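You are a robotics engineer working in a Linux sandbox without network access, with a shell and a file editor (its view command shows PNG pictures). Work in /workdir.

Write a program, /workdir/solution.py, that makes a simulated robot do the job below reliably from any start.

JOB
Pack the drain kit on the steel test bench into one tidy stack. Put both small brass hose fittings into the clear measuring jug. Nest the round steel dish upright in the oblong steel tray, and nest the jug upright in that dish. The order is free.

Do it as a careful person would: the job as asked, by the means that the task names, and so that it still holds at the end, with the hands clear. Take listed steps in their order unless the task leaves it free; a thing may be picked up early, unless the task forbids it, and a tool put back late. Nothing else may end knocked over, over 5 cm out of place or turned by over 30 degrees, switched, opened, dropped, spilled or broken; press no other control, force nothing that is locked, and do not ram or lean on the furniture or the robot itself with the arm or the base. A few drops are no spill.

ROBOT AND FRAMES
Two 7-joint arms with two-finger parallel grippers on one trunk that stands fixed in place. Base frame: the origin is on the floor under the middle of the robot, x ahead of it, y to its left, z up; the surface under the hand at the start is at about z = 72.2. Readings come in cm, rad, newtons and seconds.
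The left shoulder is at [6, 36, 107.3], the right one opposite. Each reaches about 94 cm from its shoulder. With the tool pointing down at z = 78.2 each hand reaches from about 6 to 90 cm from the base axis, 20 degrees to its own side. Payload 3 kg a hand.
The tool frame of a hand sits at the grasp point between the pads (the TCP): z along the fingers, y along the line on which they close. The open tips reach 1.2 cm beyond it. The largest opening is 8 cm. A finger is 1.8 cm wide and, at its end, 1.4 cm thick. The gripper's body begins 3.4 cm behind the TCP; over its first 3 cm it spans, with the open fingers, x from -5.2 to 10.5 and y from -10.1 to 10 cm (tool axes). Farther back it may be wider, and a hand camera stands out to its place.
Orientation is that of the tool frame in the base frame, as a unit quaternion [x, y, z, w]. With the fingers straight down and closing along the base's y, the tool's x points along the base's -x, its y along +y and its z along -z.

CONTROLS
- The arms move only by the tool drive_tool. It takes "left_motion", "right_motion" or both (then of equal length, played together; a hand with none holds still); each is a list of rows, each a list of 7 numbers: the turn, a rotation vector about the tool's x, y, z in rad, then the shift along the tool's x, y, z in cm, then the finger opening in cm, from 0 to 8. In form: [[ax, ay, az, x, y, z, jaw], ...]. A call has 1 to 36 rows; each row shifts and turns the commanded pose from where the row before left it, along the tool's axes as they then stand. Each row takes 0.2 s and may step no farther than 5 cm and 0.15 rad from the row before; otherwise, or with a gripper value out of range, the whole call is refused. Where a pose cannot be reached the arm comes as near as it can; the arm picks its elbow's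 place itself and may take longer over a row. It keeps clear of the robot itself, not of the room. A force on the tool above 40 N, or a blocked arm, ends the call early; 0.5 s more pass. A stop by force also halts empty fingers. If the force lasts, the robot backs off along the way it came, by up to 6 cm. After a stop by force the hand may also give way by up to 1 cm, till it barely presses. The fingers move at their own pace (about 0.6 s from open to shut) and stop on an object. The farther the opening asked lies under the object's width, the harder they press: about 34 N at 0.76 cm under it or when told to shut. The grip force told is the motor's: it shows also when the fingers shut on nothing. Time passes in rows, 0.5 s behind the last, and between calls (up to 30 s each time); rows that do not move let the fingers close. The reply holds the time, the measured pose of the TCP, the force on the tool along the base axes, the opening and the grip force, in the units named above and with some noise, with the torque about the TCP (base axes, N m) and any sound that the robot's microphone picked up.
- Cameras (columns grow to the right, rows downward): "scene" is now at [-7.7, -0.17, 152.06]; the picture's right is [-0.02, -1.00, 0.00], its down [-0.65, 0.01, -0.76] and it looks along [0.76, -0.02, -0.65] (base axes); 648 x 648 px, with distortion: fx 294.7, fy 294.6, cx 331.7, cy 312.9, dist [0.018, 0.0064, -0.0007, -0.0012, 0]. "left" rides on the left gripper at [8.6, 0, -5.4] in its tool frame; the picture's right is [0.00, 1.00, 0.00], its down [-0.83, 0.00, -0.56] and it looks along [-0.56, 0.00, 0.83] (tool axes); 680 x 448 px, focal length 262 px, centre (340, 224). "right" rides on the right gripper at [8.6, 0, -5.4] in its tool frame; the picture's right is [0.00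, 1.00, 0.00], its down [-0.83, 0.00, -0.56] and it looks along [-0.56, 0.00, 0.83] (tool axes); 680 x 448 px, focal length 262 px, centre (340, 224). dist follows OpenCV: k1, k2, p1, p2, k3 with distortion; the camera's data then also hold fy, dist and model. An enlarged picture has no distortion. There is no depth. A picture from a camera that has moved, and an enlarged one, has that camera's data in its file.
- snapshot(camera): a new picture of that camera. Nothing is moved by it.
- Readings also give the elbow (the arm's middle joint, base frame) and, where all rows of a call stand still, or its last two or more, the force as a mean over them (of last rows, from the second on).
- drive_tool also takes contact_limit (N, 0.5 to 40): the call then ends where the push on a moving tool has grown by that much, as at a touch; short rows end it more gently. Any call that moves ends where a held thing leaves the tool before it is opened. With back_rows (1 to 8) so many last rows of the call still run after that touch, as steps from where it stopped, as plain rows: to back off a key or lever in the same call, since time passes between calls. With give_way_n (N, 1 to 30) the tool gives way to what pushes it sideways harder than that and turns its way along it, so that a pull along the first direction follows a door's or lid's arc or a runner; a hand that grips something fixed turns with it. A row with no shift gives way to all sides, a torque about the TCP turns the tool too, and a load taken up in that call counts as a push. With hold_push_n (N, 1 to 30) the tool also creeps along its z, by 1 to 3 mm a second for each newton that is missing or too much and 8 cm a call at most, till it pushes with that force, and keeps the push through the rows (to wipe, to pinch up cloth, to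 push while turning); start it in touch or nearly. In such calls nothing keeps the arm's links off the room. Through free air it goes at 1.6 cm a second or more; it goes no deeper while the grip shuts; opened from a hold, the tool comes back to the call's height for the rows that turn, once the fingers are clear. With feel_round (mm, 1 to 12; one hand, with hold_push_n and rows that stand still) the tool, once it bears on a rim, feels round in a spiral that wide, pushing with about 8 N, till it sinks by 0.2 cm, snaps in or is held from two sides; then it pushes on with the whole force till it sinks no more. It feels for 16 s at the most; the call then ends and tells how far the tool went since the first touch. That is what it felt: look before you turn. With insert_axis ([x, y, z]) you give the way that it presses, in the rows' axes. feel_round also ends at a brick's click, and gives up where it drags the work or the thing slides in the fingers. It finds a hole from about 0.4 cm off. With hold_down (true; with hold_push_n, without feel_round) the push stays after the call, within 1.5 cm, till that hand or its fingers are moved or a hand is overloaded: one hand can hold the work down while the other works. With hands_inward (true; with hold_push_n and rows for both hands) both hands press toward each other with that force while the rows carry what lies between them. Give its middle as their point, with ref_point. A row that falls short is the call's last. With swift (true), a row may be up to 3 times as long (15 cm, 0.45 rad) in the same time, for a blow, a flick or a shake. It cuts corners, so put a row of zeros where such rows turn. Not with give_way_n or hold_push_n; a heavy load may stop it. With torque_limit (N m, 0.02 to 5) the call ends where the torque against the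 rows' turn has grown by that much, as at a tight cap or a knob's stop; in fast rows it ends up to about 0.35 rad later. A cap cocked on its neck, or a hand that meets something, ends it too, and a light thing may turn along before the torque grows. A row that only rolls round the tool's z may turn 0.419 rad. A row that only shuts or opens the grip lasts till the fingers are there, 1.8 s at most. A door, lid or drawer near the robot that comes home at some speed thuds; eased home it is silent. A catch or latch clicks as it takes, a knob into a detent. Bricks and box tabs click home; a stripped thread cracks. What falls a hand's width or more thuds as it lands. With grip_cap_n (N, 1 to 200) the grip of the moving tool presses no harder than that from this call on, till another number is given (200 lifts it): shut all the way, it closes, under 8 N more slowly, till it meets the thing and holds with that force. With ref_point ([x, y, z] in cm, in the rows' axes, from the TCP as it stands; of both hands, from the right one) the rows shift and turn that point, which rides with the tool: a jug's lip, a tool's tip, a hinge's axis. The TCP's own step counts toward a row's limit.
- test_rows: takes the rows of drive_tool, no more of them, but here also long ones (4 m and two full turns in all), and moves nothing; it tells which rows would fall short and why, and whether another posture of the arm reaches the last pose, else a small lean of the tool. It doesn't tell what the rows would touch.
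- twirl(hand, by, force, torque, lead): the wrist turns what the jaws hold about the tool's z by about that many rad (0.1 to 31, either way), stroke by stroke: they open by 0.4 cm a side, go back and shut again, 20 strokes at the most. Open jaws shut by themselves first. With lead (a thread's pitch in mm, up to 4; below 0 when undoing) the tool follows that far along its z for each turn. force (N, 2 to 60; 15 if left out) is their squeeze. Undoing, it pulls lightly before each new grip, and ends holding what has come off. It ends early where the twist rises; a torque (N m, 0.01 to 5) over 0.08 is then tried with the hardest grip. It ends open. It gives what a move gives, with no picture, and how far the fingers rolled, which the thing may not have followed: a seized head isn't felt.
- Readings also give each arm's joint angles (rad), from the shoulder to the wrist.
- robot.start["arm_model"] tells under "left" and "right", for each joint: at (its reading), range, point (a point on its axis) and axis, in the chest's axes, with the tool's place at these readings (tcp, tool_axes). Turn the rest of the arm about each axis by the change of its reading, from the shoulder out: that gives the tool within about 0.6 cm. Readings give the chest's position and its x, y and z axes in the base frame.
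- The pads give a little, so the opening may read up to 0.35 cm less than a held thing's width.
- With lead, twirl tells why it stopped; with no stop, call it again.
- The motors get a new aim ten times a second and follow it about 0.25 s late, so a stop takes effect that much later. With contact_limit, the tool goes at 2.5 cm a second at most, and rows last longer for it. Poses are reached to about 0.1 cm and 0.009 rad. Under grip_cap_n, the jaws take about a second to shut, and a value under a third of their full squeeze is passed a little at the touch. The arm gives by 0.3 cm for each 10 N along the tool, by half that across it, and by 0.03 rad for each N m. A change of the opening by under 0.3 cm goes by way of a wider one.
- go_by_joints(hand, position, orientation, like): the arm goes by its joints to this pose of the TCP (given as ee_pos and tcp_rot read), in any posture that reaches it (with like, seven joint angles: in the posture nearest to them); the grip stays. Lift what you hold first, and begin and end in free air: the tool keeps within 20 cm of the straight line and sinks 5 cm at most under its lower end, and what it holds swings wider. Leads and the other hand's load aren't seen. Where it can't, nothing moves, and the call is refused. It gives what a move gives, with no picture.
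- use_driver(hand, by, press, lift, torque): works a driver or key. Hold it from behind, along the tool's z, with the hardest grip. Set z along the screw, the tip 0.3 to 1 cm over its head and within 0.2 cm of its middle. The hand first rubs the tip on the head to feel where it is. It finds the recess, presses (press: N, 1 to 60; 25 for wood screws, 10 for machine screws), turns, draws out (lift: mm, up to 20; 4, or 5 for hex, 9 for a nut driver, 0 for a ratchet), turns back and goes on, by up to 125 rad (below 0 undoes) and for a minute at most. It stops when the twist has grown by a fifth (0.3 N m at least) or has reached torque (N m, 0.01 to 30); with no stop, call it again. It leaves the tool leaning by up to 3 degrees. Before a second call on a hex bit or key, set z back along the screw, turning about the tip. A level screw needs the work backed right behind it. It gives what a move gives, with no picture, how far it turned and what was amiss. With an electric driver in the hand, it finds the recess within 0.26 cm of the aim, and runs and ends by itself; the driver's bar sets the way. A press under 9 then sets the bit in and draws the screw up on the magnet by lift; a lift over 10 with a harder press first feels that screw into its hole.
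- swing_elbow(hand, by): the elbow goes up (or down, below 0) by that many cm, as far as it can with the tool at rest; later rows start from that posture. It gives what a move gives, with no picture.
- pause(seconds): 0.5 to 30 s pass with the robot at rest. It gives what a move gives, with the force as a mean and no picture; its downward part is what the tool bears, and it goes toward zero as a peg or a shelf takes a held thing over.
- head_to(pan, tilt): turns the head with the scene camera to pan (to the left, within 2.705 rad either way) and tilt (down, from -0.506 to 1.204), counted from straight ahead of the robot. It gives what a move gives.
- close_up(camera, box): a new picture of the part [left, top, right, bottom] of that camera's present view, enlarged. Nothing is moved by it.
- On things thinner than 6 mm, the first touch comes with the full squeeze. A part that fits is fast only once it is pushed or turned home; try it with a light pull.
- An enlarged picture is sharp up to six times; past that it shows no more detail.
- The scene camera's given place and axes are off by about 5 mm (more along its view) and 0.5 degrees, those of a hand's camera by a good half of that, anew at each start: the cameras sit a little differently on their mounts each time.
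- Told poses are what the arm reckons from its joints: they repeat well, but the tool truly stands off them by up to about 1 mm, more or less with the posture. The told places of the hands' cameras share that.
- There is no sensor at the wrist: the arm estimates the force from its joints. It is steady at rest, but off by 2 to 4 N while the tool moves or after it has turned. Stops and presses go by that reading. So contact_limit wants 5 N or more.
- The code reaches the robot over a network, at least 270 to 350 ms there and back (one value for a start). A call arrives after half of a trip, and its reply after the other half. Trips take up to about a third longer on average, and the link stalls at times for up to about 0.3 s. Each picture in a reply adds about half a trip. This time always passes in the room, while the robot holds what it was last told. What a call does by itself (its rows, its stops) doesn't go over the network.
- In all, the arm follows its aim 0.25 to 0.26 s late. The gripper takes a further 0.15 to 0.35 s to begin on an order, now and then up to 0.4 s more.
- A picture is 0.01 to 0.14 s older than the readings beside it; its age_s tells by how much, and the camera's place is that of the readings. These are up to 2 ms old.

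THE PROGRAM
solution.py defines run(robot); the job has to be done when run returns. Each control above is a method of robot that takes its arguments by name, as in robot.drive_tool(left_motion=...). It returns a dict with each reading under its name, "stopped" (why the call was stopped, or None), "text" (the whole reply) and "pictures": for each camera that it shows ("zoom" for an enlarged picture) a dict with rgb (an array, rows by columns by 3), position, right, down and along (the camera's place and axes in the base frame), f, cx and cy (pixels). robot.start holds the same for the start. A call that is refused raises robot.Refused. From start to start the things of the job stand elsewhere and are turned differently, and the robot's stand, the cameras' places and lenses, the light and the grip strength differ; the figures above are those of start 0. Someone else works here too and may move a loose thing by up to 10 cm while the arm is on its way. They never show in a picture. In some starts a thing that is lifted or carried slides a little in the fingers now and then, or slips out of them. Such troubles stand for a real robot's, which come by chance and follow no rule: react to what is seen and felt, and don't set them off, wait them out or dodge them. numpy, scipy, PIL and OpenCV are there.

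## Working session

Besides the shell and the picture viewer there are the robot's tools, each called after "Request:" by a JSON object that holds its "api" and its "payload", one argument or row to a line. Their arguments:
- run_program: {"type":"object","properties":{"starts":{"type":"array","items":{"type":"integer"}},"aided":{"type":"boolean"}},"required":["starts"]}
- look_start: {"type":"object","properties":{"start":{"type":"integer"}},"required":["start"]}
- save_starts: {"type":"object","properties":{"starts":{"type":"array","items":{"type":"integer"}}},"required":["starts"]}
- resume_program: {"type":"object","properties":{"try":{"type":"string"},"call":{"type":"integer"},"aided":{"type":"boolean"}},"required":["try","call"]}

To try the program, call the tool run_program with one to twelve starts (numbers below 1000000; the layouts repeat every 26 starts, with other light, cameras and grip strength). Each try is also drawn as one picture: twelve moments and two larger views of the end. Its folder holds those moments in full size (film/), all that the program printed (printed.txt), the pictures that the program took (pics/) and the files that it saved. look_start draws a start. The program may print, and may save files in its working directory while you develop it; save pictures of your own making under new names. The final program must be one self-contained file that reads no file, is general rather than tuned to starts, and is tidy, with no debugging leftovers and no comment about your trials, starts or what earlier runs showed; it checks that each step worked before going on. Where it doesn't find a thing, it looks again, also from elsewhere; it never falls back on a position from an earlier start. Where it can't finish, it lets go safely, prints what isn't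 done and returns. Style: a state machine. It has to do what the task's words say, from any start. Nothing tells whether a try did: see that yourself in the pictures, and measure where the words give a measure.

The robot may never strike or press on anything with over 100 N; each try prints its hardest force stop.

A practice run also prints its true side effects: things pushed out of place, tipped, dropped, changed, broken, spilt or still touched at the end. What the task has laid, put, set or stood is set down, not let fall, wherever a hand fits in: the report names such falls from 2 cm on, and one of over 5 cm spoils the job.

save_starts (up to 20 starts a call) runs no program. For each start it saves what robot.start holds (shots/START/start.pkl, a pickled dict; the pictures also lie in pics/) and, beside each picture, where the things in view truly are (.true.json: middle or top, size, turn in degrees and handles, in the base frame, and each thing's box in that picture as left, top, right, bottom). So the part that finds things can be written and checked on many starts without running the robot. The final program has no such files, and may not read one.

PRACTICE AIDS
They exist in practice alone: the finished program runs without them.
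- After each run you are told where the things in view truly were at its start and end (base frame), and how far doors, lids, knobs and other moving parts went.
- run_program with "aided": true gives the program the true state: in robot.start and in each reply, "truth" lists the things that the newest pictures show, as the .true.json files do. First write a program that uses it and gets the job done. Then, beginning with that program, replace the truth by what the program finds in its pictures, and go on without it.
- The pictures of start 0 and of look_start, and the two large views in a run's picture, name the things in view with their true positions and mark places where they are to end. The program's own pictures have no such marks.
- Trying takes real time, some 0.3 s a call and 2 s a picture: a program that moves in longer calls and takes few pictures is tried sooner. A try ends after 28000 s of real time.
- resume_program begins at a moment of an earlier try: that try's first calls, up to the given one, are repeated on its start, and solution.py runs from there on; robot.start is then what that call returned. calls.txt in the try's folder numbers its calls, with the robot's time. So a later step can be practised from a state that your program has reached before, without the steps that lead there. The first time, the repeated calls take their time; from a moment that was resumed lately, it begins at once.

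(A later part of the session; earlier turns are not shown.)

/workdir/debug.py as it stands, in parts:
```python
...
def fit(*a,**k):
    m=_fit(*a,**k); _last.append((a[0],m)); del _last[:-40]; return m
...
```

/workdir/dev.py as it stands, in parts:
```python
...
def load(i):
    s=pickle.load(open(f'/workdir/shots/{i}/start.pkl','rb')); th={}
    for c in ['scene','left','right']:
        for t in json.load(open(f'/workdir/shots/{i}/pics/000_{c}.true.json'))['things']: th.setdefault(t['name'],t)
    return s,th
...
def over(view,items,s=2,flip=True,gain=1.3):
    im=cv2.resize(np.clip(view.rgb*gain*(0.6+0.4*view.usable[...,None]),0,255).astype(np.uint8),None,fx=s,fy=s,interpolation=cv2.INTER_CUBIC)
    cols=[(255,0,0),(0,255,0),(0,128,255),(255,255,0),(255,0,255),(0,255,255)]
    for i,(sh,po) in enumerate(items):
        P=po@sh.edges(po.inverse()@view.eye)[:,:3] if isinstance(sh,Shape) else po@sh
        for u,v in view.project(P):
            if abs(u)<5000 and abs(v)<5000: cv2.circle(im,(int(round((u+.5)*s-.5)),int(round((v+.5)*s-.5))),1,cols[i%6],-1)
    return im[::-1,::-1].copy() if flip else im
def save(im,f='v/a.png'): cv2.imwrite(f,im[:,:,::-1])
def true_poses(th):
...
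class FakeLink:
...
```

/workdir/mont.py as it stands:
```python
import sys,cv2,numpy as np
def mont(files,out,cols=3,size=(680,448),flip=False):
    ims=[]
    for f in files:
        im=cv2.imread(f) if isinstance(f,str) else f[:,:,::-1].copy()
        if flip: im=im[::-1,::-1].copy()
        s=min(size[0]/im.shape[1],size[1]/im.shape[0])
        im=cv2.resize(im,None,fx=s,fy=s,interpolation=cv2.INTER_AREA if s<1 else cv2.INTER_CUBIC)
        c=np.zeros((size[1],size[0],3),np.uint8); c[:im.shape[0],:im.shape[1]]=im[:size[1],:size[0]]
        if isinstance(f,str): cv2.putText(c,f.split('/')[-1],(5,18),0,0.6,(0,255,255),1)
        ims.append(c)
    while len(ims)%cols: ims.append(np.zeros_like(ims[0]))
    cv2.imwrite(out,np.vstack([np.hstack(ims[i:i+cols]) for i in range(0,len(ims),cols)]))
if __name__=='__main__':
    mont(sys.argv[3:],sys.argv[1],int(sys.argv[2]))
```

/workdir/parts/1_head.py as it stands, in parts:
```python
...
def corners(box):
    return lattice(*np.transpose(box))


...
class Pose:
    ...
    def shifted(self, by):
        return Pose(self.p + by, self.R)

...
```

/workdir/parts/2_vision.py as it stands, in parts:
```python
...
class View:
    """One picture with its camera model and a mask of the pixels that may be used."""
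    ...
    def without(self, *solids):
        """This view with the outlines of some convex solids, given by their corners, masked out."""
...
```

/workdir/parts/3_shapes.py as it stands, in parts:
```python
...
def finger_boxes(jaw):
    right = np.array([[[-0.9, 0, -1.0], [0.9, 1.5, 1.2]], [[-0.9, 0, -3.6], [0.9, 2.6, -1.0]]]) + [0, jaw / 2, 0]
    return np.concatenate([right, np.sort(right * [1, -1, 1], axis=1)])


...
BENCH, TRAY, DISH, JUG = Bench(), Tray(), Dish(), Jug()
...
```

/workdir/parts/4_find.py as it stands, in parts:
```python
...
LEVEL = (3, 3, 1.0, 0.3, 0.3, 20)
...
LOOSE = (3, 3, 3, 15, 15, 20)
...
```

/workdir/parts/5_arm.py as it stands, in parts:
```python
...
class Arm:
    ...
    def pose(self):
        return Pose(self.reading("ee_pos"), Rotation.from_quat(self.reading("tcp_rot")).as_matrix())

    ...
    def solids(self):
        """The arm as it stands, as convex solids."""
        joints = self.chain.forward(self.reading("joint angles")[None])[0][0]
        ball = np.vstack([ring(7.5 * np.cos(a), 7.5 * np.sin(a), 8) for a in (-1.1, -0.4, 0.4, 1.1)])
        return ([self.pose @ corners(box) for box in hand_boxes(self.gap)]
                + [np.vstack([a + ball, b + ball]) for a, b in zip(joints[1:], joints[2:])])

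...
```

Request:
{"api": "run_program", "payload": {
  "starts": [0,7],
  "aided": true
}}

```text
start 0: the program ran to its end; ended at 326 s after 116 calls; force stops 0; side effects: none; picture: runs/024_start0/film.png
truly, at the start (base frame, cm): brass hose nipple middle [58.5, -46.9, 73.9], turned -159.0 degrees; jug top [57.0, -8.8, 72.6], turned -86.0 degrees; brass hose union middle [60.6, 14.2, 73.7], turned 102.0 degrees; steel parts dish middle [80.8, 35.2, 74.3], turned 6.0 degrees; drip tray top [83.9, 17.3, 72.6], turned 89.0 degrees; measuring jug middle [57.1, -10.3, 79.4], turned -86.0 degrees; parts dish top [80.8, 35.2, 73.6], turned 6.0 degrees
truly, at the end (base frame, cm): brass hose nipple middle [82.4, 19.5, 77.8], turned 124.0 degrees; jug top [84.4, 17.2, 76.3], turned 65.0 degrees; brass hose union middle [85.3, 17.3, 77.9], turned -130.0 degrees; steel parts dish middle [84.2, 17.2, 76.6], turned -3.0 degrees; measuring jug middle [84.9, 18.6, 83.2], turned 65.0 degrees; parts dish top [84.2, 17.2, 75.9], turned -3.0 degrees
truly, parts that move: motor shaft turns from 0 (shut) to 360 (open) degrees: 0 at the start, 0 to 0 on the way, 0 at the end; drive isolator turns from 0 (shut) to 90 (open) degrees: 0 at the start, 0 to 0 on the way, 0 at the end
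7 seen 0.73 [83.99 17.05 77.58] y-12 t0.7 err [-0.02  0.07 -0.12] truetilt 0 gap 0.31
   #89 confirm tray True sh 0.79 seen 0.48 [83.87 17.33 72.2 ] y89 t0.0 err [-0.03  0.03  0.  ] truetilt 0 dyaw 0.5
#89 t263 perch left cost 0.1 [77.11 18.45 77.75] lean 20 yaw -104 jaw 1.6 j [ 0.28  0.49 -0.03  1.95 -0.08  0.36 -1.5 ]
   #91 perch sh 0.46/0.65 seen 0.44 rel [0.08 0.08 6.64] tilt 1.2 true [0.  0.  6.5] tilt 1 cam [ 9.7   6.44 13.31] trayh -0.28
#93 t269 release gap 0.31 F [-0.4  0.8 -1.8] at [77.21 18.35 77.55] j [ 0.16  0.88  0.07  1.66 -0.26  0.25 -1.38]
   #96 confirm dish True sh 0.75 seen 1.00 [83.99 17.3  74.51] y-12 t0.7 err [-0.13  0.12  0.01] truetilt 1
#96 t274 choose gap 1.61 F [-0.2  0.1  0.4] at [72.38 19.22 90.55] j [ 0.1   0.5   0.14  1.96 -0.24  0.35 -1.4 ]
the left hand takes the jug to the dish
#96 t274 approach left cost 0.0 [62.46 -8.16 84.8 ] lean 4 yaw -84 jaw 3.0 j [ 0.64  0.67  0.01  1.3   0.04  1.23 -0.83]
   #98 confirm jug True sh 0.38 seen 1.00 [57.02 -8.74 72.2 ] y-85 t0.0 err [0.02 0.06 0.  ] truetilt 0 dyaw 0.7
#98 t280 grasp left cost 0.0 [62.7  -8.27 84.8 ] lean 4 yaw -85 jaw 3.0 j [ 0.64  0.68  0.01  1.28  0.04  1.24 -0.86]
#101 t291 lift gap 0.44 F [ 0.2 -0.9  0.2] at [62.68 -8.35 84.94] j [ 0.51  0.83  0.19  1.41 -0.11  0.97 -0.78]
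   #103 in hand jug sh 0.46 seen 0.64 [57.33 -8.52 76.21] y-81 t1.2 err [0.13 0.28 0.11] truetilt 1 dyaw 4.0 gap 0.44
#103 t293 carry left cost 0.0 [78.92 19.8  88.53] lean 5 yaw 65 jaw 2.2 j [0.22 0.58 0.   1.37 0.01 1.1  1.35]
   #106 in hand jug sh 0.33 seen 0.60 [83.87 16.93 81.29] y68 t1.8 err [-0.13 -0.07  0.89] truetilt 1 dyaw 3.9 gap 0.44
   #107 confirm dish True sh 0.89 seen 0.52 [84.15 17.19 74.52] y-12 t1.4 err [0.07 0.04 0.02] truetilt 1
#107 t306 set_down left cost 0.1 [79.08 19.68 88.01] lean 5 yaw 65 jaw 2.2 j [ 0.23  0.59 -0.01  1.37 -0.03  1.09  1.37]
   touch True [-0.9, 1.7]
#110 t313 release gap 0.44 F [-0.6  1.8  1.8] at [79.11 19.74 88.88] j [ 0.48  0.81 -0.34  1.4   0.29  0.89  1.21]
   #113 confirm jug False sh 0.25 seen 1.00 [84.25 17.24 76.82] y68 t0.4 err [-0.15  0.04  0.92] truetilt 1 dyaw 3.4
   #115 confirm jug True sh 0.49 seen 1.00 [84.38 17.21 75.79] y62 t1.4 err [-0.02  0.01 -0.11] truetilt 1 dyaw -2.6
#115 t318 choose gap 2.16 F [-0.2 -0.1 -3. ] at [ 77.86  19.55 102.61] j [ 0.51  0.62 -0.38  1.35  0.22  1.13  1.25]
#115 t318 wind_up gap 2.16 F [-0.2 -0.1 -3. ] at [ 77.86  19.55 102.61] j [ 0.51  0.62 -0.38  1.35  0.22  1.13  1.25]
The drain kit is packed.

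start 7: the program ran to its end; ended at 400 s after 176 calls; force stops 0; side effects: none; picture: runs/024_start7/film.png
truly, at the start (base frame, cm): brass hose nipple middle [56.3, -24.6, 73.9], turned 149.0 degrees; jug top [58.5, -12.7, 72.6], turned 88.0 degrees; brass hose union middle [59.6, 5.0, 73.7], turned 29.0 degrees; steel parts dish middle [75.2, 33.2, 74.3], turned -30.0 degrees; drip tray top [78.4, 5.0, 72.6], turned 103.0 degrees; measuring jug middle [58.6, -11.3, 79.4], turned 88.0 degrees; parts dish top [75.2, 33.2, 73.6], turned -30.0 degrees
truly, at the end (base frame, cm): brass hose nipple middle [79.3, 4.0, 81.1], turned 129.0 degrees; jug top [78.9, 4.8, 76.3], turned 83.0 degrees; brass hose union middle [79.4, 4.5, 77.8], turned -26.0 degrees; steel parts dish middle [78.7, 5.0, 76.6], turned -130.0 degrees; drip tray top [78.4, 5.0, 72.6], turned 103.0 degrees; measuring jug middle [79.1, 6.3, 83.1], turned 83.0 degrees; parts dish top [78.7, 5.0, 75.9], turned -130.0 degrees; motor shaft middle [62.8, -54.4, 83.5], turned to 0.0 degrees (shut 0.0, open 360.0)
truly, parts that move: motor shaft turns from 0 (shut) to 360 (open) degrees: 0 at the start, 0 to 0 on the way, 0 at the end; drive isolator turns from 0 (shut) to 90 (open) degrees: 0 at the start, 0 to 0 on the way, 0 at the end
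 -1.  ]
   #144 in hand dish sh 0.52 seen 0.82 [79.02  4.89 77.26] y-111 t1.6 err [ 0.34  0.24 -0.14] truetilt 2 gap 0.45
   #145 confirm tray True sh 0.90 seen 0.47 [78.85  5.26 72.2 ] y102 t0.0 err [0.45 0.26 0.  ] truetilt 0 dyaw -0.6
#145 t334 perch left cost 0.3 [71.21  5.85 79.27] lean 21 yaw -98 jaw 1.6 j [ 0.56  0.44 -0.09  1.96 -0.33  0.44 -0.95]
   #147 perch sh 0.54/0.72 seen 0.43 rel [ 0.1  -0.01  6.76] tilt 0.1 true [-0.02 -0.1   6.5 ] tilt 1 cam [10.7   6.3  15.02] trayh -0.36
#149 t340 release gap 0.35 F [-1.6 -0.2  1.8] at [71.23  5.7  79.08] j [ 0.86  0.89 -0.43  1.72  0.36  0.29 -1.41]
   #152 confirm dish True sh 0.72 seen 1.00 [79.12  5.22 74.52] y102 t2.1 err [0.35 0.24 0.02] truetilt 2
#152 t344 choose gap 1.55 F [-1.1  0.8 -1. ] at [66.22  5.55 91.92] j [ 1.09  0.55 -0.62  1.97  0.25  0.41 -1.34]
the left hand takes the jug to the dish
#152 t344 approach left cost 0.0 [ 53.23 -12.38  84.8 ] lean 4 yaw -92 jaw 3.0 j [ 0.83  0.42 -0.01  1.72 -0.06  0.95 -0.76]
   #154 confirm jug True sh 0.55 seen 1.00 [ 58.85 -12.42  72.2 ] y86 t0.0 err [0.35 0.28 0.  ] truetilt 0 dyaw -1.6
#154 t351 grasp left cost 0.0 [ 53.16 -12.06  84.8 ] lean 4 yaw -94 jaw 3.0 j [ 0.82  0.41 -0.01  1.74 -0.06  0.94 -0.79]
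#157 t364 lift gap 0.35 F [-0.3  2.4  0.1] at [ 53.13 -11.88  84.79] j [ 1.22  0.7  -0.47  1.75  0.37  0.73 -1.05]
   #159 in hand jug sh 0.47 seen 0.68 [ 58.96 -11.71  76.19] y94 t0.3 err [0.26 0.49 0.09] truetilt 0 dyaw -0.3 gap 0.35
#159 t365 carry left cost 0.0 [73.41  6.59 88.5 ] lean 4 yaw -109 jaw 2.2 j [ 0.41  0.56 -0.    1.41 -0.    1.1  -1.49]
   #161 in hand jug sh 0.47 seen 0.71 [79.04  5.32 80.86] y80 t0.4 err [ 0.34  0.42 -0.04] truetilt 0 dyaw 1.4 gap 0.35
   #162 confirm dish True sh 0.75 seen 0.33 [79.21  5.25 74.58] y102 t2.0 err [0.44 0.26 0.07] truetilt 2
#162 t371 set_down left cost 0.0 [73.5   6.66 88.64] lean 5 yaw -109 jaw 2.2 j [ 0.41  0.55 -0.    1.42 -0.    1.09 -1.49]
   touch True [-2.5, -2.6, -1.9, -2.0, -3.0, -1.4, -2.5, -3.2, -0.6]
#172 t390 release gap 0.28 F [ 0.5  0.5 -0.5] at [73.46  6.6  88.53] j [ 0.77  0.81 -0.46  1.46  0.41  0.89 -1.7 ]
   #175 confirm jug True sh 0.59 seen 1.00 [79.36  4.89 75.63] y84 t1.0 err [ 0.46  0.09 -0.27] truetilt 1 dyaw 0.6
#175 t394 choose gap 2.17 F [ 0.2 -1.7 -0.3] at [ 72.43   7.07 102.44] j [ 0.8   0.61 -0.52  1.42  0.32  1.11 -1.66]
#175 t394 wind_up gap 2.17 F [ 0.2 -1.7 -0.3] at [ 72.43   7.07 102.44] j [ 0.8   0.61 -0.52  1.42  0.32  1.11 -1.66]
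The drain kit is packed.
```

View /workdir/runs/024_start7/film.png

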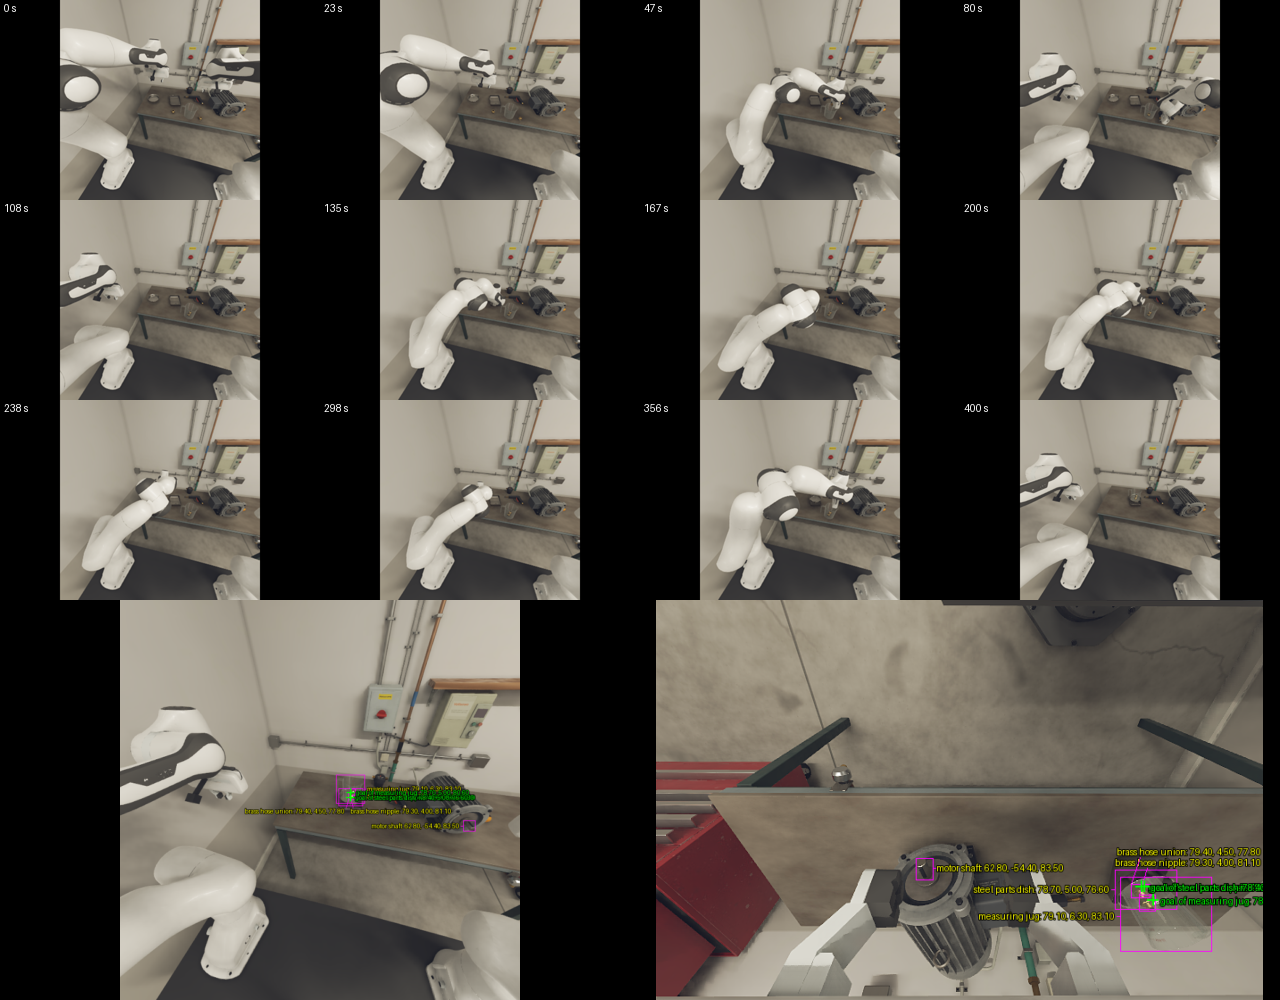

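```bash
cd /workdir; sed 's/ j \[.*//' runs/024_start7/printed.txt | cut -c1-190 | head -100
```

```text
#0 t0 first_look 
   #0 bench sh 0.36 seen 1.89 [ 50.91 -29.64  72.2 ] y0 t0.0
#0 t0 survey 
   #6 bench sh 0.38 seen 1.48 [ 50.97 -29.32  72.2 ] y0 t0.0
   #7 confirm jug True sh 0.52 seen 1.00 [ 58.65 -13.32  72.2 ] y85 t0.0 err [ 0.15 -0.62  0.  ] truetilt 0 dyaw -3.0
   #8 confirm dish True sh 0.81 seen 1.00 [74.85 33.38 72.2 ] y0 t0.0 err [-0.35  0.18  0.  ] truetilt 0
   #9 confirm tray True sh 0.80 seen 0.98 [78.74  4.53 72.2 ] y102 t0.0 err [ 0.34 -0.47  0.  ] truetilt 0 dyaw -0.7
   fittings [(array([59.23,  5.35]), 'union err [-0.37  0.35] dyaw 1 tilt 0'), (array([ 56.52, -25.03]), 'nipple err [ 0.22 -0.43] dyaw 1 tilt 0')] clutter 766
#9 t12 choose 
the left hand takes the fitting to the jug
#9 t12 approach left cost 0.6 [59.23  5.35 74.09] lean 10 yaw -30 jaw 5.2
   #14 fitting U sh 0.60 seen 1.00 [59.37  5.37] union err [-0.23  0.37] dyaw -0 tilt 0
#14 t29 grasp left cost 0.5 [59.37  5.37 74.09] lean 10 yaw -31 jaw 5.2
#17 t40 lift gap 3.35 F [-0.2  0.6  1.2] at [59.4   5.3  74.09]
#18 t42 carry left cost 0.0 [ 58.65 -13.32  84.3 ] lean 0 yaw -76 jaw 4.6
   #20 confirm jug True sh 0.57 seen 0.92 [ 58.75 -12.49  72.2 ] y86 t0.0 err [0.25 0.21 0.  ] truetilt 0 dyaw -1.7
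#20 t47 drop_in left cost 0.0 [ 58.75 -12.49  84.3 ] lean 0 yaw -76 jaw 4.6
   #24 brass area 8.1
#24 t56 choose gap 4.55 F [-1.3 -0.9 -1.4] at [ 58.78 -12.44  98.35]
the right hand takes the fitting to the jug
#24 t56 approach right cost 0.4 [ 56.52 -25.03  74.09] lean 10 yaw 90 jaw 5.2
   #29 fitting N sh 0.49 seen 1.00 [ 56.7  -24.24] nipple err [0.4  0.36] dyaw 0 tilt 0
#29 t70 grasp right cost 0.9 [ 56.7  -24.24  74.19] lean 20 yaw 89 jaw 5.2
#32 t82 lift gap 2.98 F [ 0.9 -1.5  1. ] at [ 56.65 -24.19  74.23]
#33 t84 carry right cost 0.0 [ 58.75 -12.49  84.3 ] lean 0 yaw 74 jaw 4.6
   #35 confirm jug True sh 0.42 seen 0.89 [ 58.93 -12.57  72.2 ] y88 t0.0 err [0.43 0.13 0.  ] truetilt 0 dyaw 0.0
#35 t90 drop_in right cost 0.0 [ 58.93 -12.57  84.3 ] lean 0 yaw 74 jaw 4.6
   #39 brass area 8.7
#39 t98 choose gap 4.58 F [-2.8 -0.1  0.7] at [ 58.91 -12.5   98.31]
the left hand takes the dish to the tray
#39 t98 approach left cost 0.1 [67.95 33.36 75.3 ] lean 13 yaw -90 jaw 3.0
   #43 confirm dish True sh 0.77 seen 1.00 [75.51 33.48 72.2 ] y-0 t0.0 err [0.31 0.28 0.  ] truetilt 0
#43 t115 grasp left cost 0.1 [68.61 33.52 75.3 ] lean 13 yaw -90 jaw 3.0
#46 t128 lift gap 0.55 F [-0.1 -0.8  3.3] at [68.82 33.46 75.62]
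   #48 in hand dish sh 0.41 seen 0.67 [74.94 33.79 75.59] y1 t6.8 err [-0.31  0.38  0.08] truetilt 7 gap 0.45
#48 t129 carry left cost 0.1 [72.18  4.29 77.6 ] lean 20 yaw -90 jaw 1.6
   #50 in hand dish sh 0.48 seen 0.70 [79.03  4.36 77.43] y-1 t1.4 err [ 0.    0.21 -0.07] truetilt 1 gap 0.42
   #51 confirm tray True sh 0.67 seen 0.50 [78.78  5.24 72.2 ] y102 t0.0 err [0.38 0.24 0.  ] truetilt 0 dyaw -1.1
#51 t135 carry left cost 0.2 [71.86  5.33 77.98] lean 19 yaw -91 jaw 1.6
   #53 in hand dish sh 0.46 seen 0.72 [78.98  5.26 77.71] y-1 t0.4 err [ 0.18  0.27 -0.09] truetilt 1 gap 0.42
   #54 confirm tray True sh 0.63 seen 0.48 [78.82  5.29 72.2 ] y102 t0.0 err [0.42 0.29 0.  ] truetilt 0 dyaw -1.2
#54 t139 perch left cost 0.1 [71.79  5.33 78.06] lean 19 yaw -91 jaw 1.6
perch: the dish and the tray do not show well enough together
#56 t142 recover gap 0.42 F [ 2.   0.8 -3. ] at [71.66  5.34 79.98]
#56 t142 carry left cost 5.5 [58.25 18.67 75.76] lean 19 yaw -1 jaw 1.6
   #58 in hand dish sh 0.29 seen 0.72 [58.31 25.67 75.11] y89 t0.6 err [-0.27  0.17 -0.29] truetilt 1 gap 0.42
#58 t149 set_down left cost 4.1 [58.29 18.66 75.85] lean 19 yaw -1 jaw 1.6
   touch True [-1.5, -2.1, -1.2, -1.4, -2.6, -1.9, -2.8, -2.1, -1.2, -0.4]
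#69 t167 release gap 0.42 F [-2.  -0.1 -0.1] at [58.28 18.65 75.58]
   #72 confirm dish True sh 0.76 seen 1.00 [58.31 25.77 72.2 ] y90 t0.0 err [-0.29  0.27  0.  ] truetilt 0
#72 t172 choose gap 1.62 F [-1.8  1.4 -0.8] at [57.75 14.08 88.79]
the left hand takes the dish to the tray
#72 t172 approach left cost 0.1 [64.26 22.27 75.3 ] lean 13 yaw 60 jaw 3.0
   #74 confirm dish True sh 0.81 seen 1.00 [58.25 25.34 72.2 ] y90 t0.0 err [-0.35 -0.16  0.  ] truetilt 0
#74 t178 grasp left cost 0.1 [64.21 21.86 75.3 ] lean 13 yaw 60 jaw 3.0
#77 t189 lift gap 0.38 F [1.9 0.  4.4] at [64.17 21.9  75.35]
   #79 in hand dish sh 0.34 seen 0.68 [58.41 25.17 75.21] y90 t5.2 err [-0.24 -0.21 -0.3 ] truetilt 6 gap 0.28
#79 t191 carry left cost 0.1 [71.97  5.35 77.91] lean 18 yaw -90 jaw 1.6
   #82 in hand dish sh 0.44 seen 0.67 [78.85  5.12 77.84] y-61 t1.1 err [ 0.16  0.26 -0.16] truetilt 1 gap 0.28
   #83 confirm tray True sh 0.65 seen 0.48 [78.79  5.28 72.2 ] y102 t0.0 err [0.39 0.28 0.  ] truetilt 0 dyaw -1.0
#83 t202 perch left cost 0.2 [71.93  5.43 77.69] lean 18 yaw -90 jaw 1.6
perch: the dish and the tray do not show well enough together
#85 t204 recover gap 0.28 F [ 0.9  0.7 -3.3] at [71.84  5.36 79.7 ]
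#85 t204 carry left cost 5.4 [58.2  18.84 75.39] lean 18 yaw -0 jaw 1.6
   #87 in hand dish sh 0.44 seen 0.66 [58.32 25.48 75.1 ] y30 t1.3 err [-0.34 -0.1  -0.2 ] truetilt 1 gap 0.28
#87 t211 set_down left cost 4.1 [58.23 19.05 75.39] lean 19 yaw -1 jaw 1.6
   touch True [-1.7, -2.0, -0.9, -1.7, -1.5, -1.4, -1.0, -1.7, 1.2]
#97 t228 release gap 0.28 F [-1.   0.6  1.7] at [58.25 19.06 75.29]
   #100 confirm dish True sh 0.83 seen 1.00 [58.39 25.99 72.2 ] y30 t0.0 err [-0.31  0.19  0.  ] truetilt 0
#100 t233 choose gap 1.57 F [-1.1  0.9  0.6] at [57.95 14.54 88.5 ]
the left hand takes the dish to the tray
#100 t233 approach left cost 0.1 [64.35 22.51 75.3 ] lean 13 yaw 60 jaw 3.0
   #102 confirm dish True sh 0.77 seen 1.00 [58.35 25.56 72.2 ] y30 t0.0 err [-0.35 -0.24  0.  ] truetilt 0
#102 t238 grasp left cost 0.1 [64.33 22.11 75.3 ] lean 13 yaw 60 jaw 3.0
#105 t249 lift gap 0.35 F [0.9 2.5 2.8] at [64.24 22.21 75.45]
   #107 in hand dish sh 0.38 seen 0.67 [58.06 24.85 75.17] y35 t5.8 err [-0.35 -0.12 -0.25] truetilt 6 gap 0.28
#107 t251 carry left cost 0.0 [71.76  4.37 77.9 ] lean 19 yaw -89 jaw 1.6
   #110 in hand dish sh 0.35 seen 0.69 [78.76  5.11 80.2 ] y-115 t1.1 err [ 0.37  0.25 -0.2 ] truetilt 1 gap 0.28
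   #111 confirm tray True sh 0.89 seen 0.53 [78.8   5.31 72.2 ] y102 t0.0 err [0.4  0.31 0.  ] truetilt 0 dyaw -0.6
#111 t262 carry left cost 1.0 [71.69  6.32 77.81] lean 19 yaw -104 jaw 1.6
   #113 in hand dish sh 0.46 seen 0.68 [78.65  5.45 77.81] y-129 t0.9 err [ 0.25  0.22 -0.09] truetilt 1 gap 0.28
   #114 confirm tray True sh 0.83 seen 0.44 [78.85  5.22 72.2 ] y102 t0.0 err [0.45 0.22 0.  ] truetilt 0 dyaw -0.8
#114 t266 perch left cost 0.3 [71.97  6.15 77.72] lean 19 yaw -104 jaw 1.6
perch: the dish and the tray do not show well enough together
#116 t269 recover gap 0.28 F [-1.1  0.1 -1.3] at [71.92  6.17 79.71]
#116 t269 carry left cost 5.4 [65.2  24.72 75.42] lean 19 yaw 75 jaw 1.6
   #119 in hand dish sh 0.39 seen 0.67 [58.17 25.68 75.11] y50 t0.3 err [-0.32 -0.23 -0.19] truetilt 1 gap 0.28
#119 t279 set_down left cost 3.9 [65.31 24.72 75.57] lean 19 yaw 75 jaw 1.6
   touch True [-2.2, -1.6, -2.4, -2.2, -0.7, -2.9, -2.6, -2.6, -3.2, -1.8, 1.1]
#131 t300 release gap 0.28 F [ 0.  -0.1  1.7] at [65.37 24.69 75.22]
   #134 confirm dish True sh 0.70 seen 1.00 [58.38 25.57 72.2 ] y51 t0.0 err [-0.32 -0.33  0.  ] truetilt 0
#134 t304 choose gap 1.68 F [ 1.  -0.3  0.1] at [69.79 24.06 88.35]
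the left hand takes the dish to the tray
#134 t304 approach left cost 0.1 [64.66 22.71 75.3 ] lean 13 yaw 66 jaw 3.0
   #136 confirm dish True sh 0.79 seen 1.00 [58.31 25.62 72.2 ] y51 t0.0 err [-0.39 -0.28  0.  ] truetilt 0
#136 t310 grasp left cost 0.2 [64.6 22.8 75.3] lean 13 yaw 66 jaw 3.0
#139 t320 lift gap 0.62 F [-0.1  0.9  4.2] at [64.48 22.88 75.56]
   #141 in hand dish sh 0.56 seen 0.78 [58.19 25.25 73.91] y54 t8.3 err [-0.31 -0.29 -0.22] truetilt 9 gap 0.45
#141 t322 carry left cost 0.2 [71.43  5.81 79.05] lean 21 yaw -98 jaw 1.6
   #144 in hand dish sh 0.52 seen 0.82 [79.02  4.89 77.26] y-111 t1.6 err [ 0.34  0.24 -0.14] truetilt 2 gap 0.45
```

```bash
cd /workdir && cat >> dev.py <<'EOF'
def runlog(run):
    return {e[0]:e for e in pickle.load(open(f'/workdir/runs/{run}/log.pkl','rb'))}
def logged(run,n,L=None):
    """view, arm, truth of picture call n"""
    L=L or runlog(run); _,control,a,r,pics=L[n]; k=list(pics)[0]
    f=glob.glob(f'/workdir/runs/{run}/pics/{n:03d}_*.png')[0]
    p=dict(pics[k]); p['rgb']=cv2.imread(f)[:,:,::-1].copy()
    s,_=load(0); rr={**s,**r}; arms={h:Arm(FakeLink(rr),h) for h in('left','right')}
    cam=a['camera']; sol=[]
    for x in arms.values(): sol+= [x.pose@corners(b) for b in finger_boxes(x.gap)] if x.side==cam else x.solids()
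    return View(p).without(*sol),arms.get(cam),{t['name']:t for t in r.get('truth',[])}
EOF
ls runs/024_start7/pics | head -40 | tr '\n' ' '; cat > t13.py <<'EOF'
from dev import *
v,arm,th=logged('024_start7',56); T=true_poses(th); print(th['steel parts dish'],arm.pose.p)
R=(0.6,0.4,0.25,0.15,0.1)
d=fit(DISH,T['dish'].shifted([.3,.3,0]),[v],LOOSE,R); t=fit(TRAY,T['tray'].shifted([.3,.3,0]),[v.without(d.pose@DISH.skin)],LEVEL,R)
print(d.share,d.pose.p-T['dish'].p,d.pose.tilt,t.share,t.pose.p-T['tray'].p)
save(over(v,[(DISH,d.pose),(TRAY,t.pose)],2.4))
EOF
python t13.py
```

```text
000_left.json 000_left.png 000_right.json 000_right.png 000_scene.json 000_scene.png 007_left.json 007_left.png 008_right.json 008_right.png 009_zoom.json 009_zoom.png 010_zoom.json 010_zoom.png 011_zoom.json 011_zoom.png 017_left.json 017_left.png 018_zoom.json 018_zoom.png 026_zoom.json 026_zoom.png 031_left.json 031_left.png 037_right.json 037_right.png 038_zoom.json 038_zoom.png 046_zoom.json 046_zoom.png 051_right.json 051_right.png 057_zoom.json 057_zoom.png 063_zoom.json 063_zoom.png 066_zoom.json 066_zoom.png 067_zoom.json 067_zoom.png Traceback (most recent call last):
  File "/workdir/t13.py", line 2, in <module>
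    v,arm,th=logged('024_start7',56); T=true_poses(th); print(th['steel parts dish'],arm.pose.p)
             ~~~~~~^^^^^^^^^^^^^^^^^
  File "/workdir/dev.py", line 52, in logged
    f=glob.glob(f'/workdir/runs/{run}/pics/{n:03d}_*.png')[0]
      ~~~~~~~~~~~~~~~~~~~~~~~~~~~~~~~~~~~~~~~~~~~~~~~~~~~~^^^
IndexError: list index out of range
```

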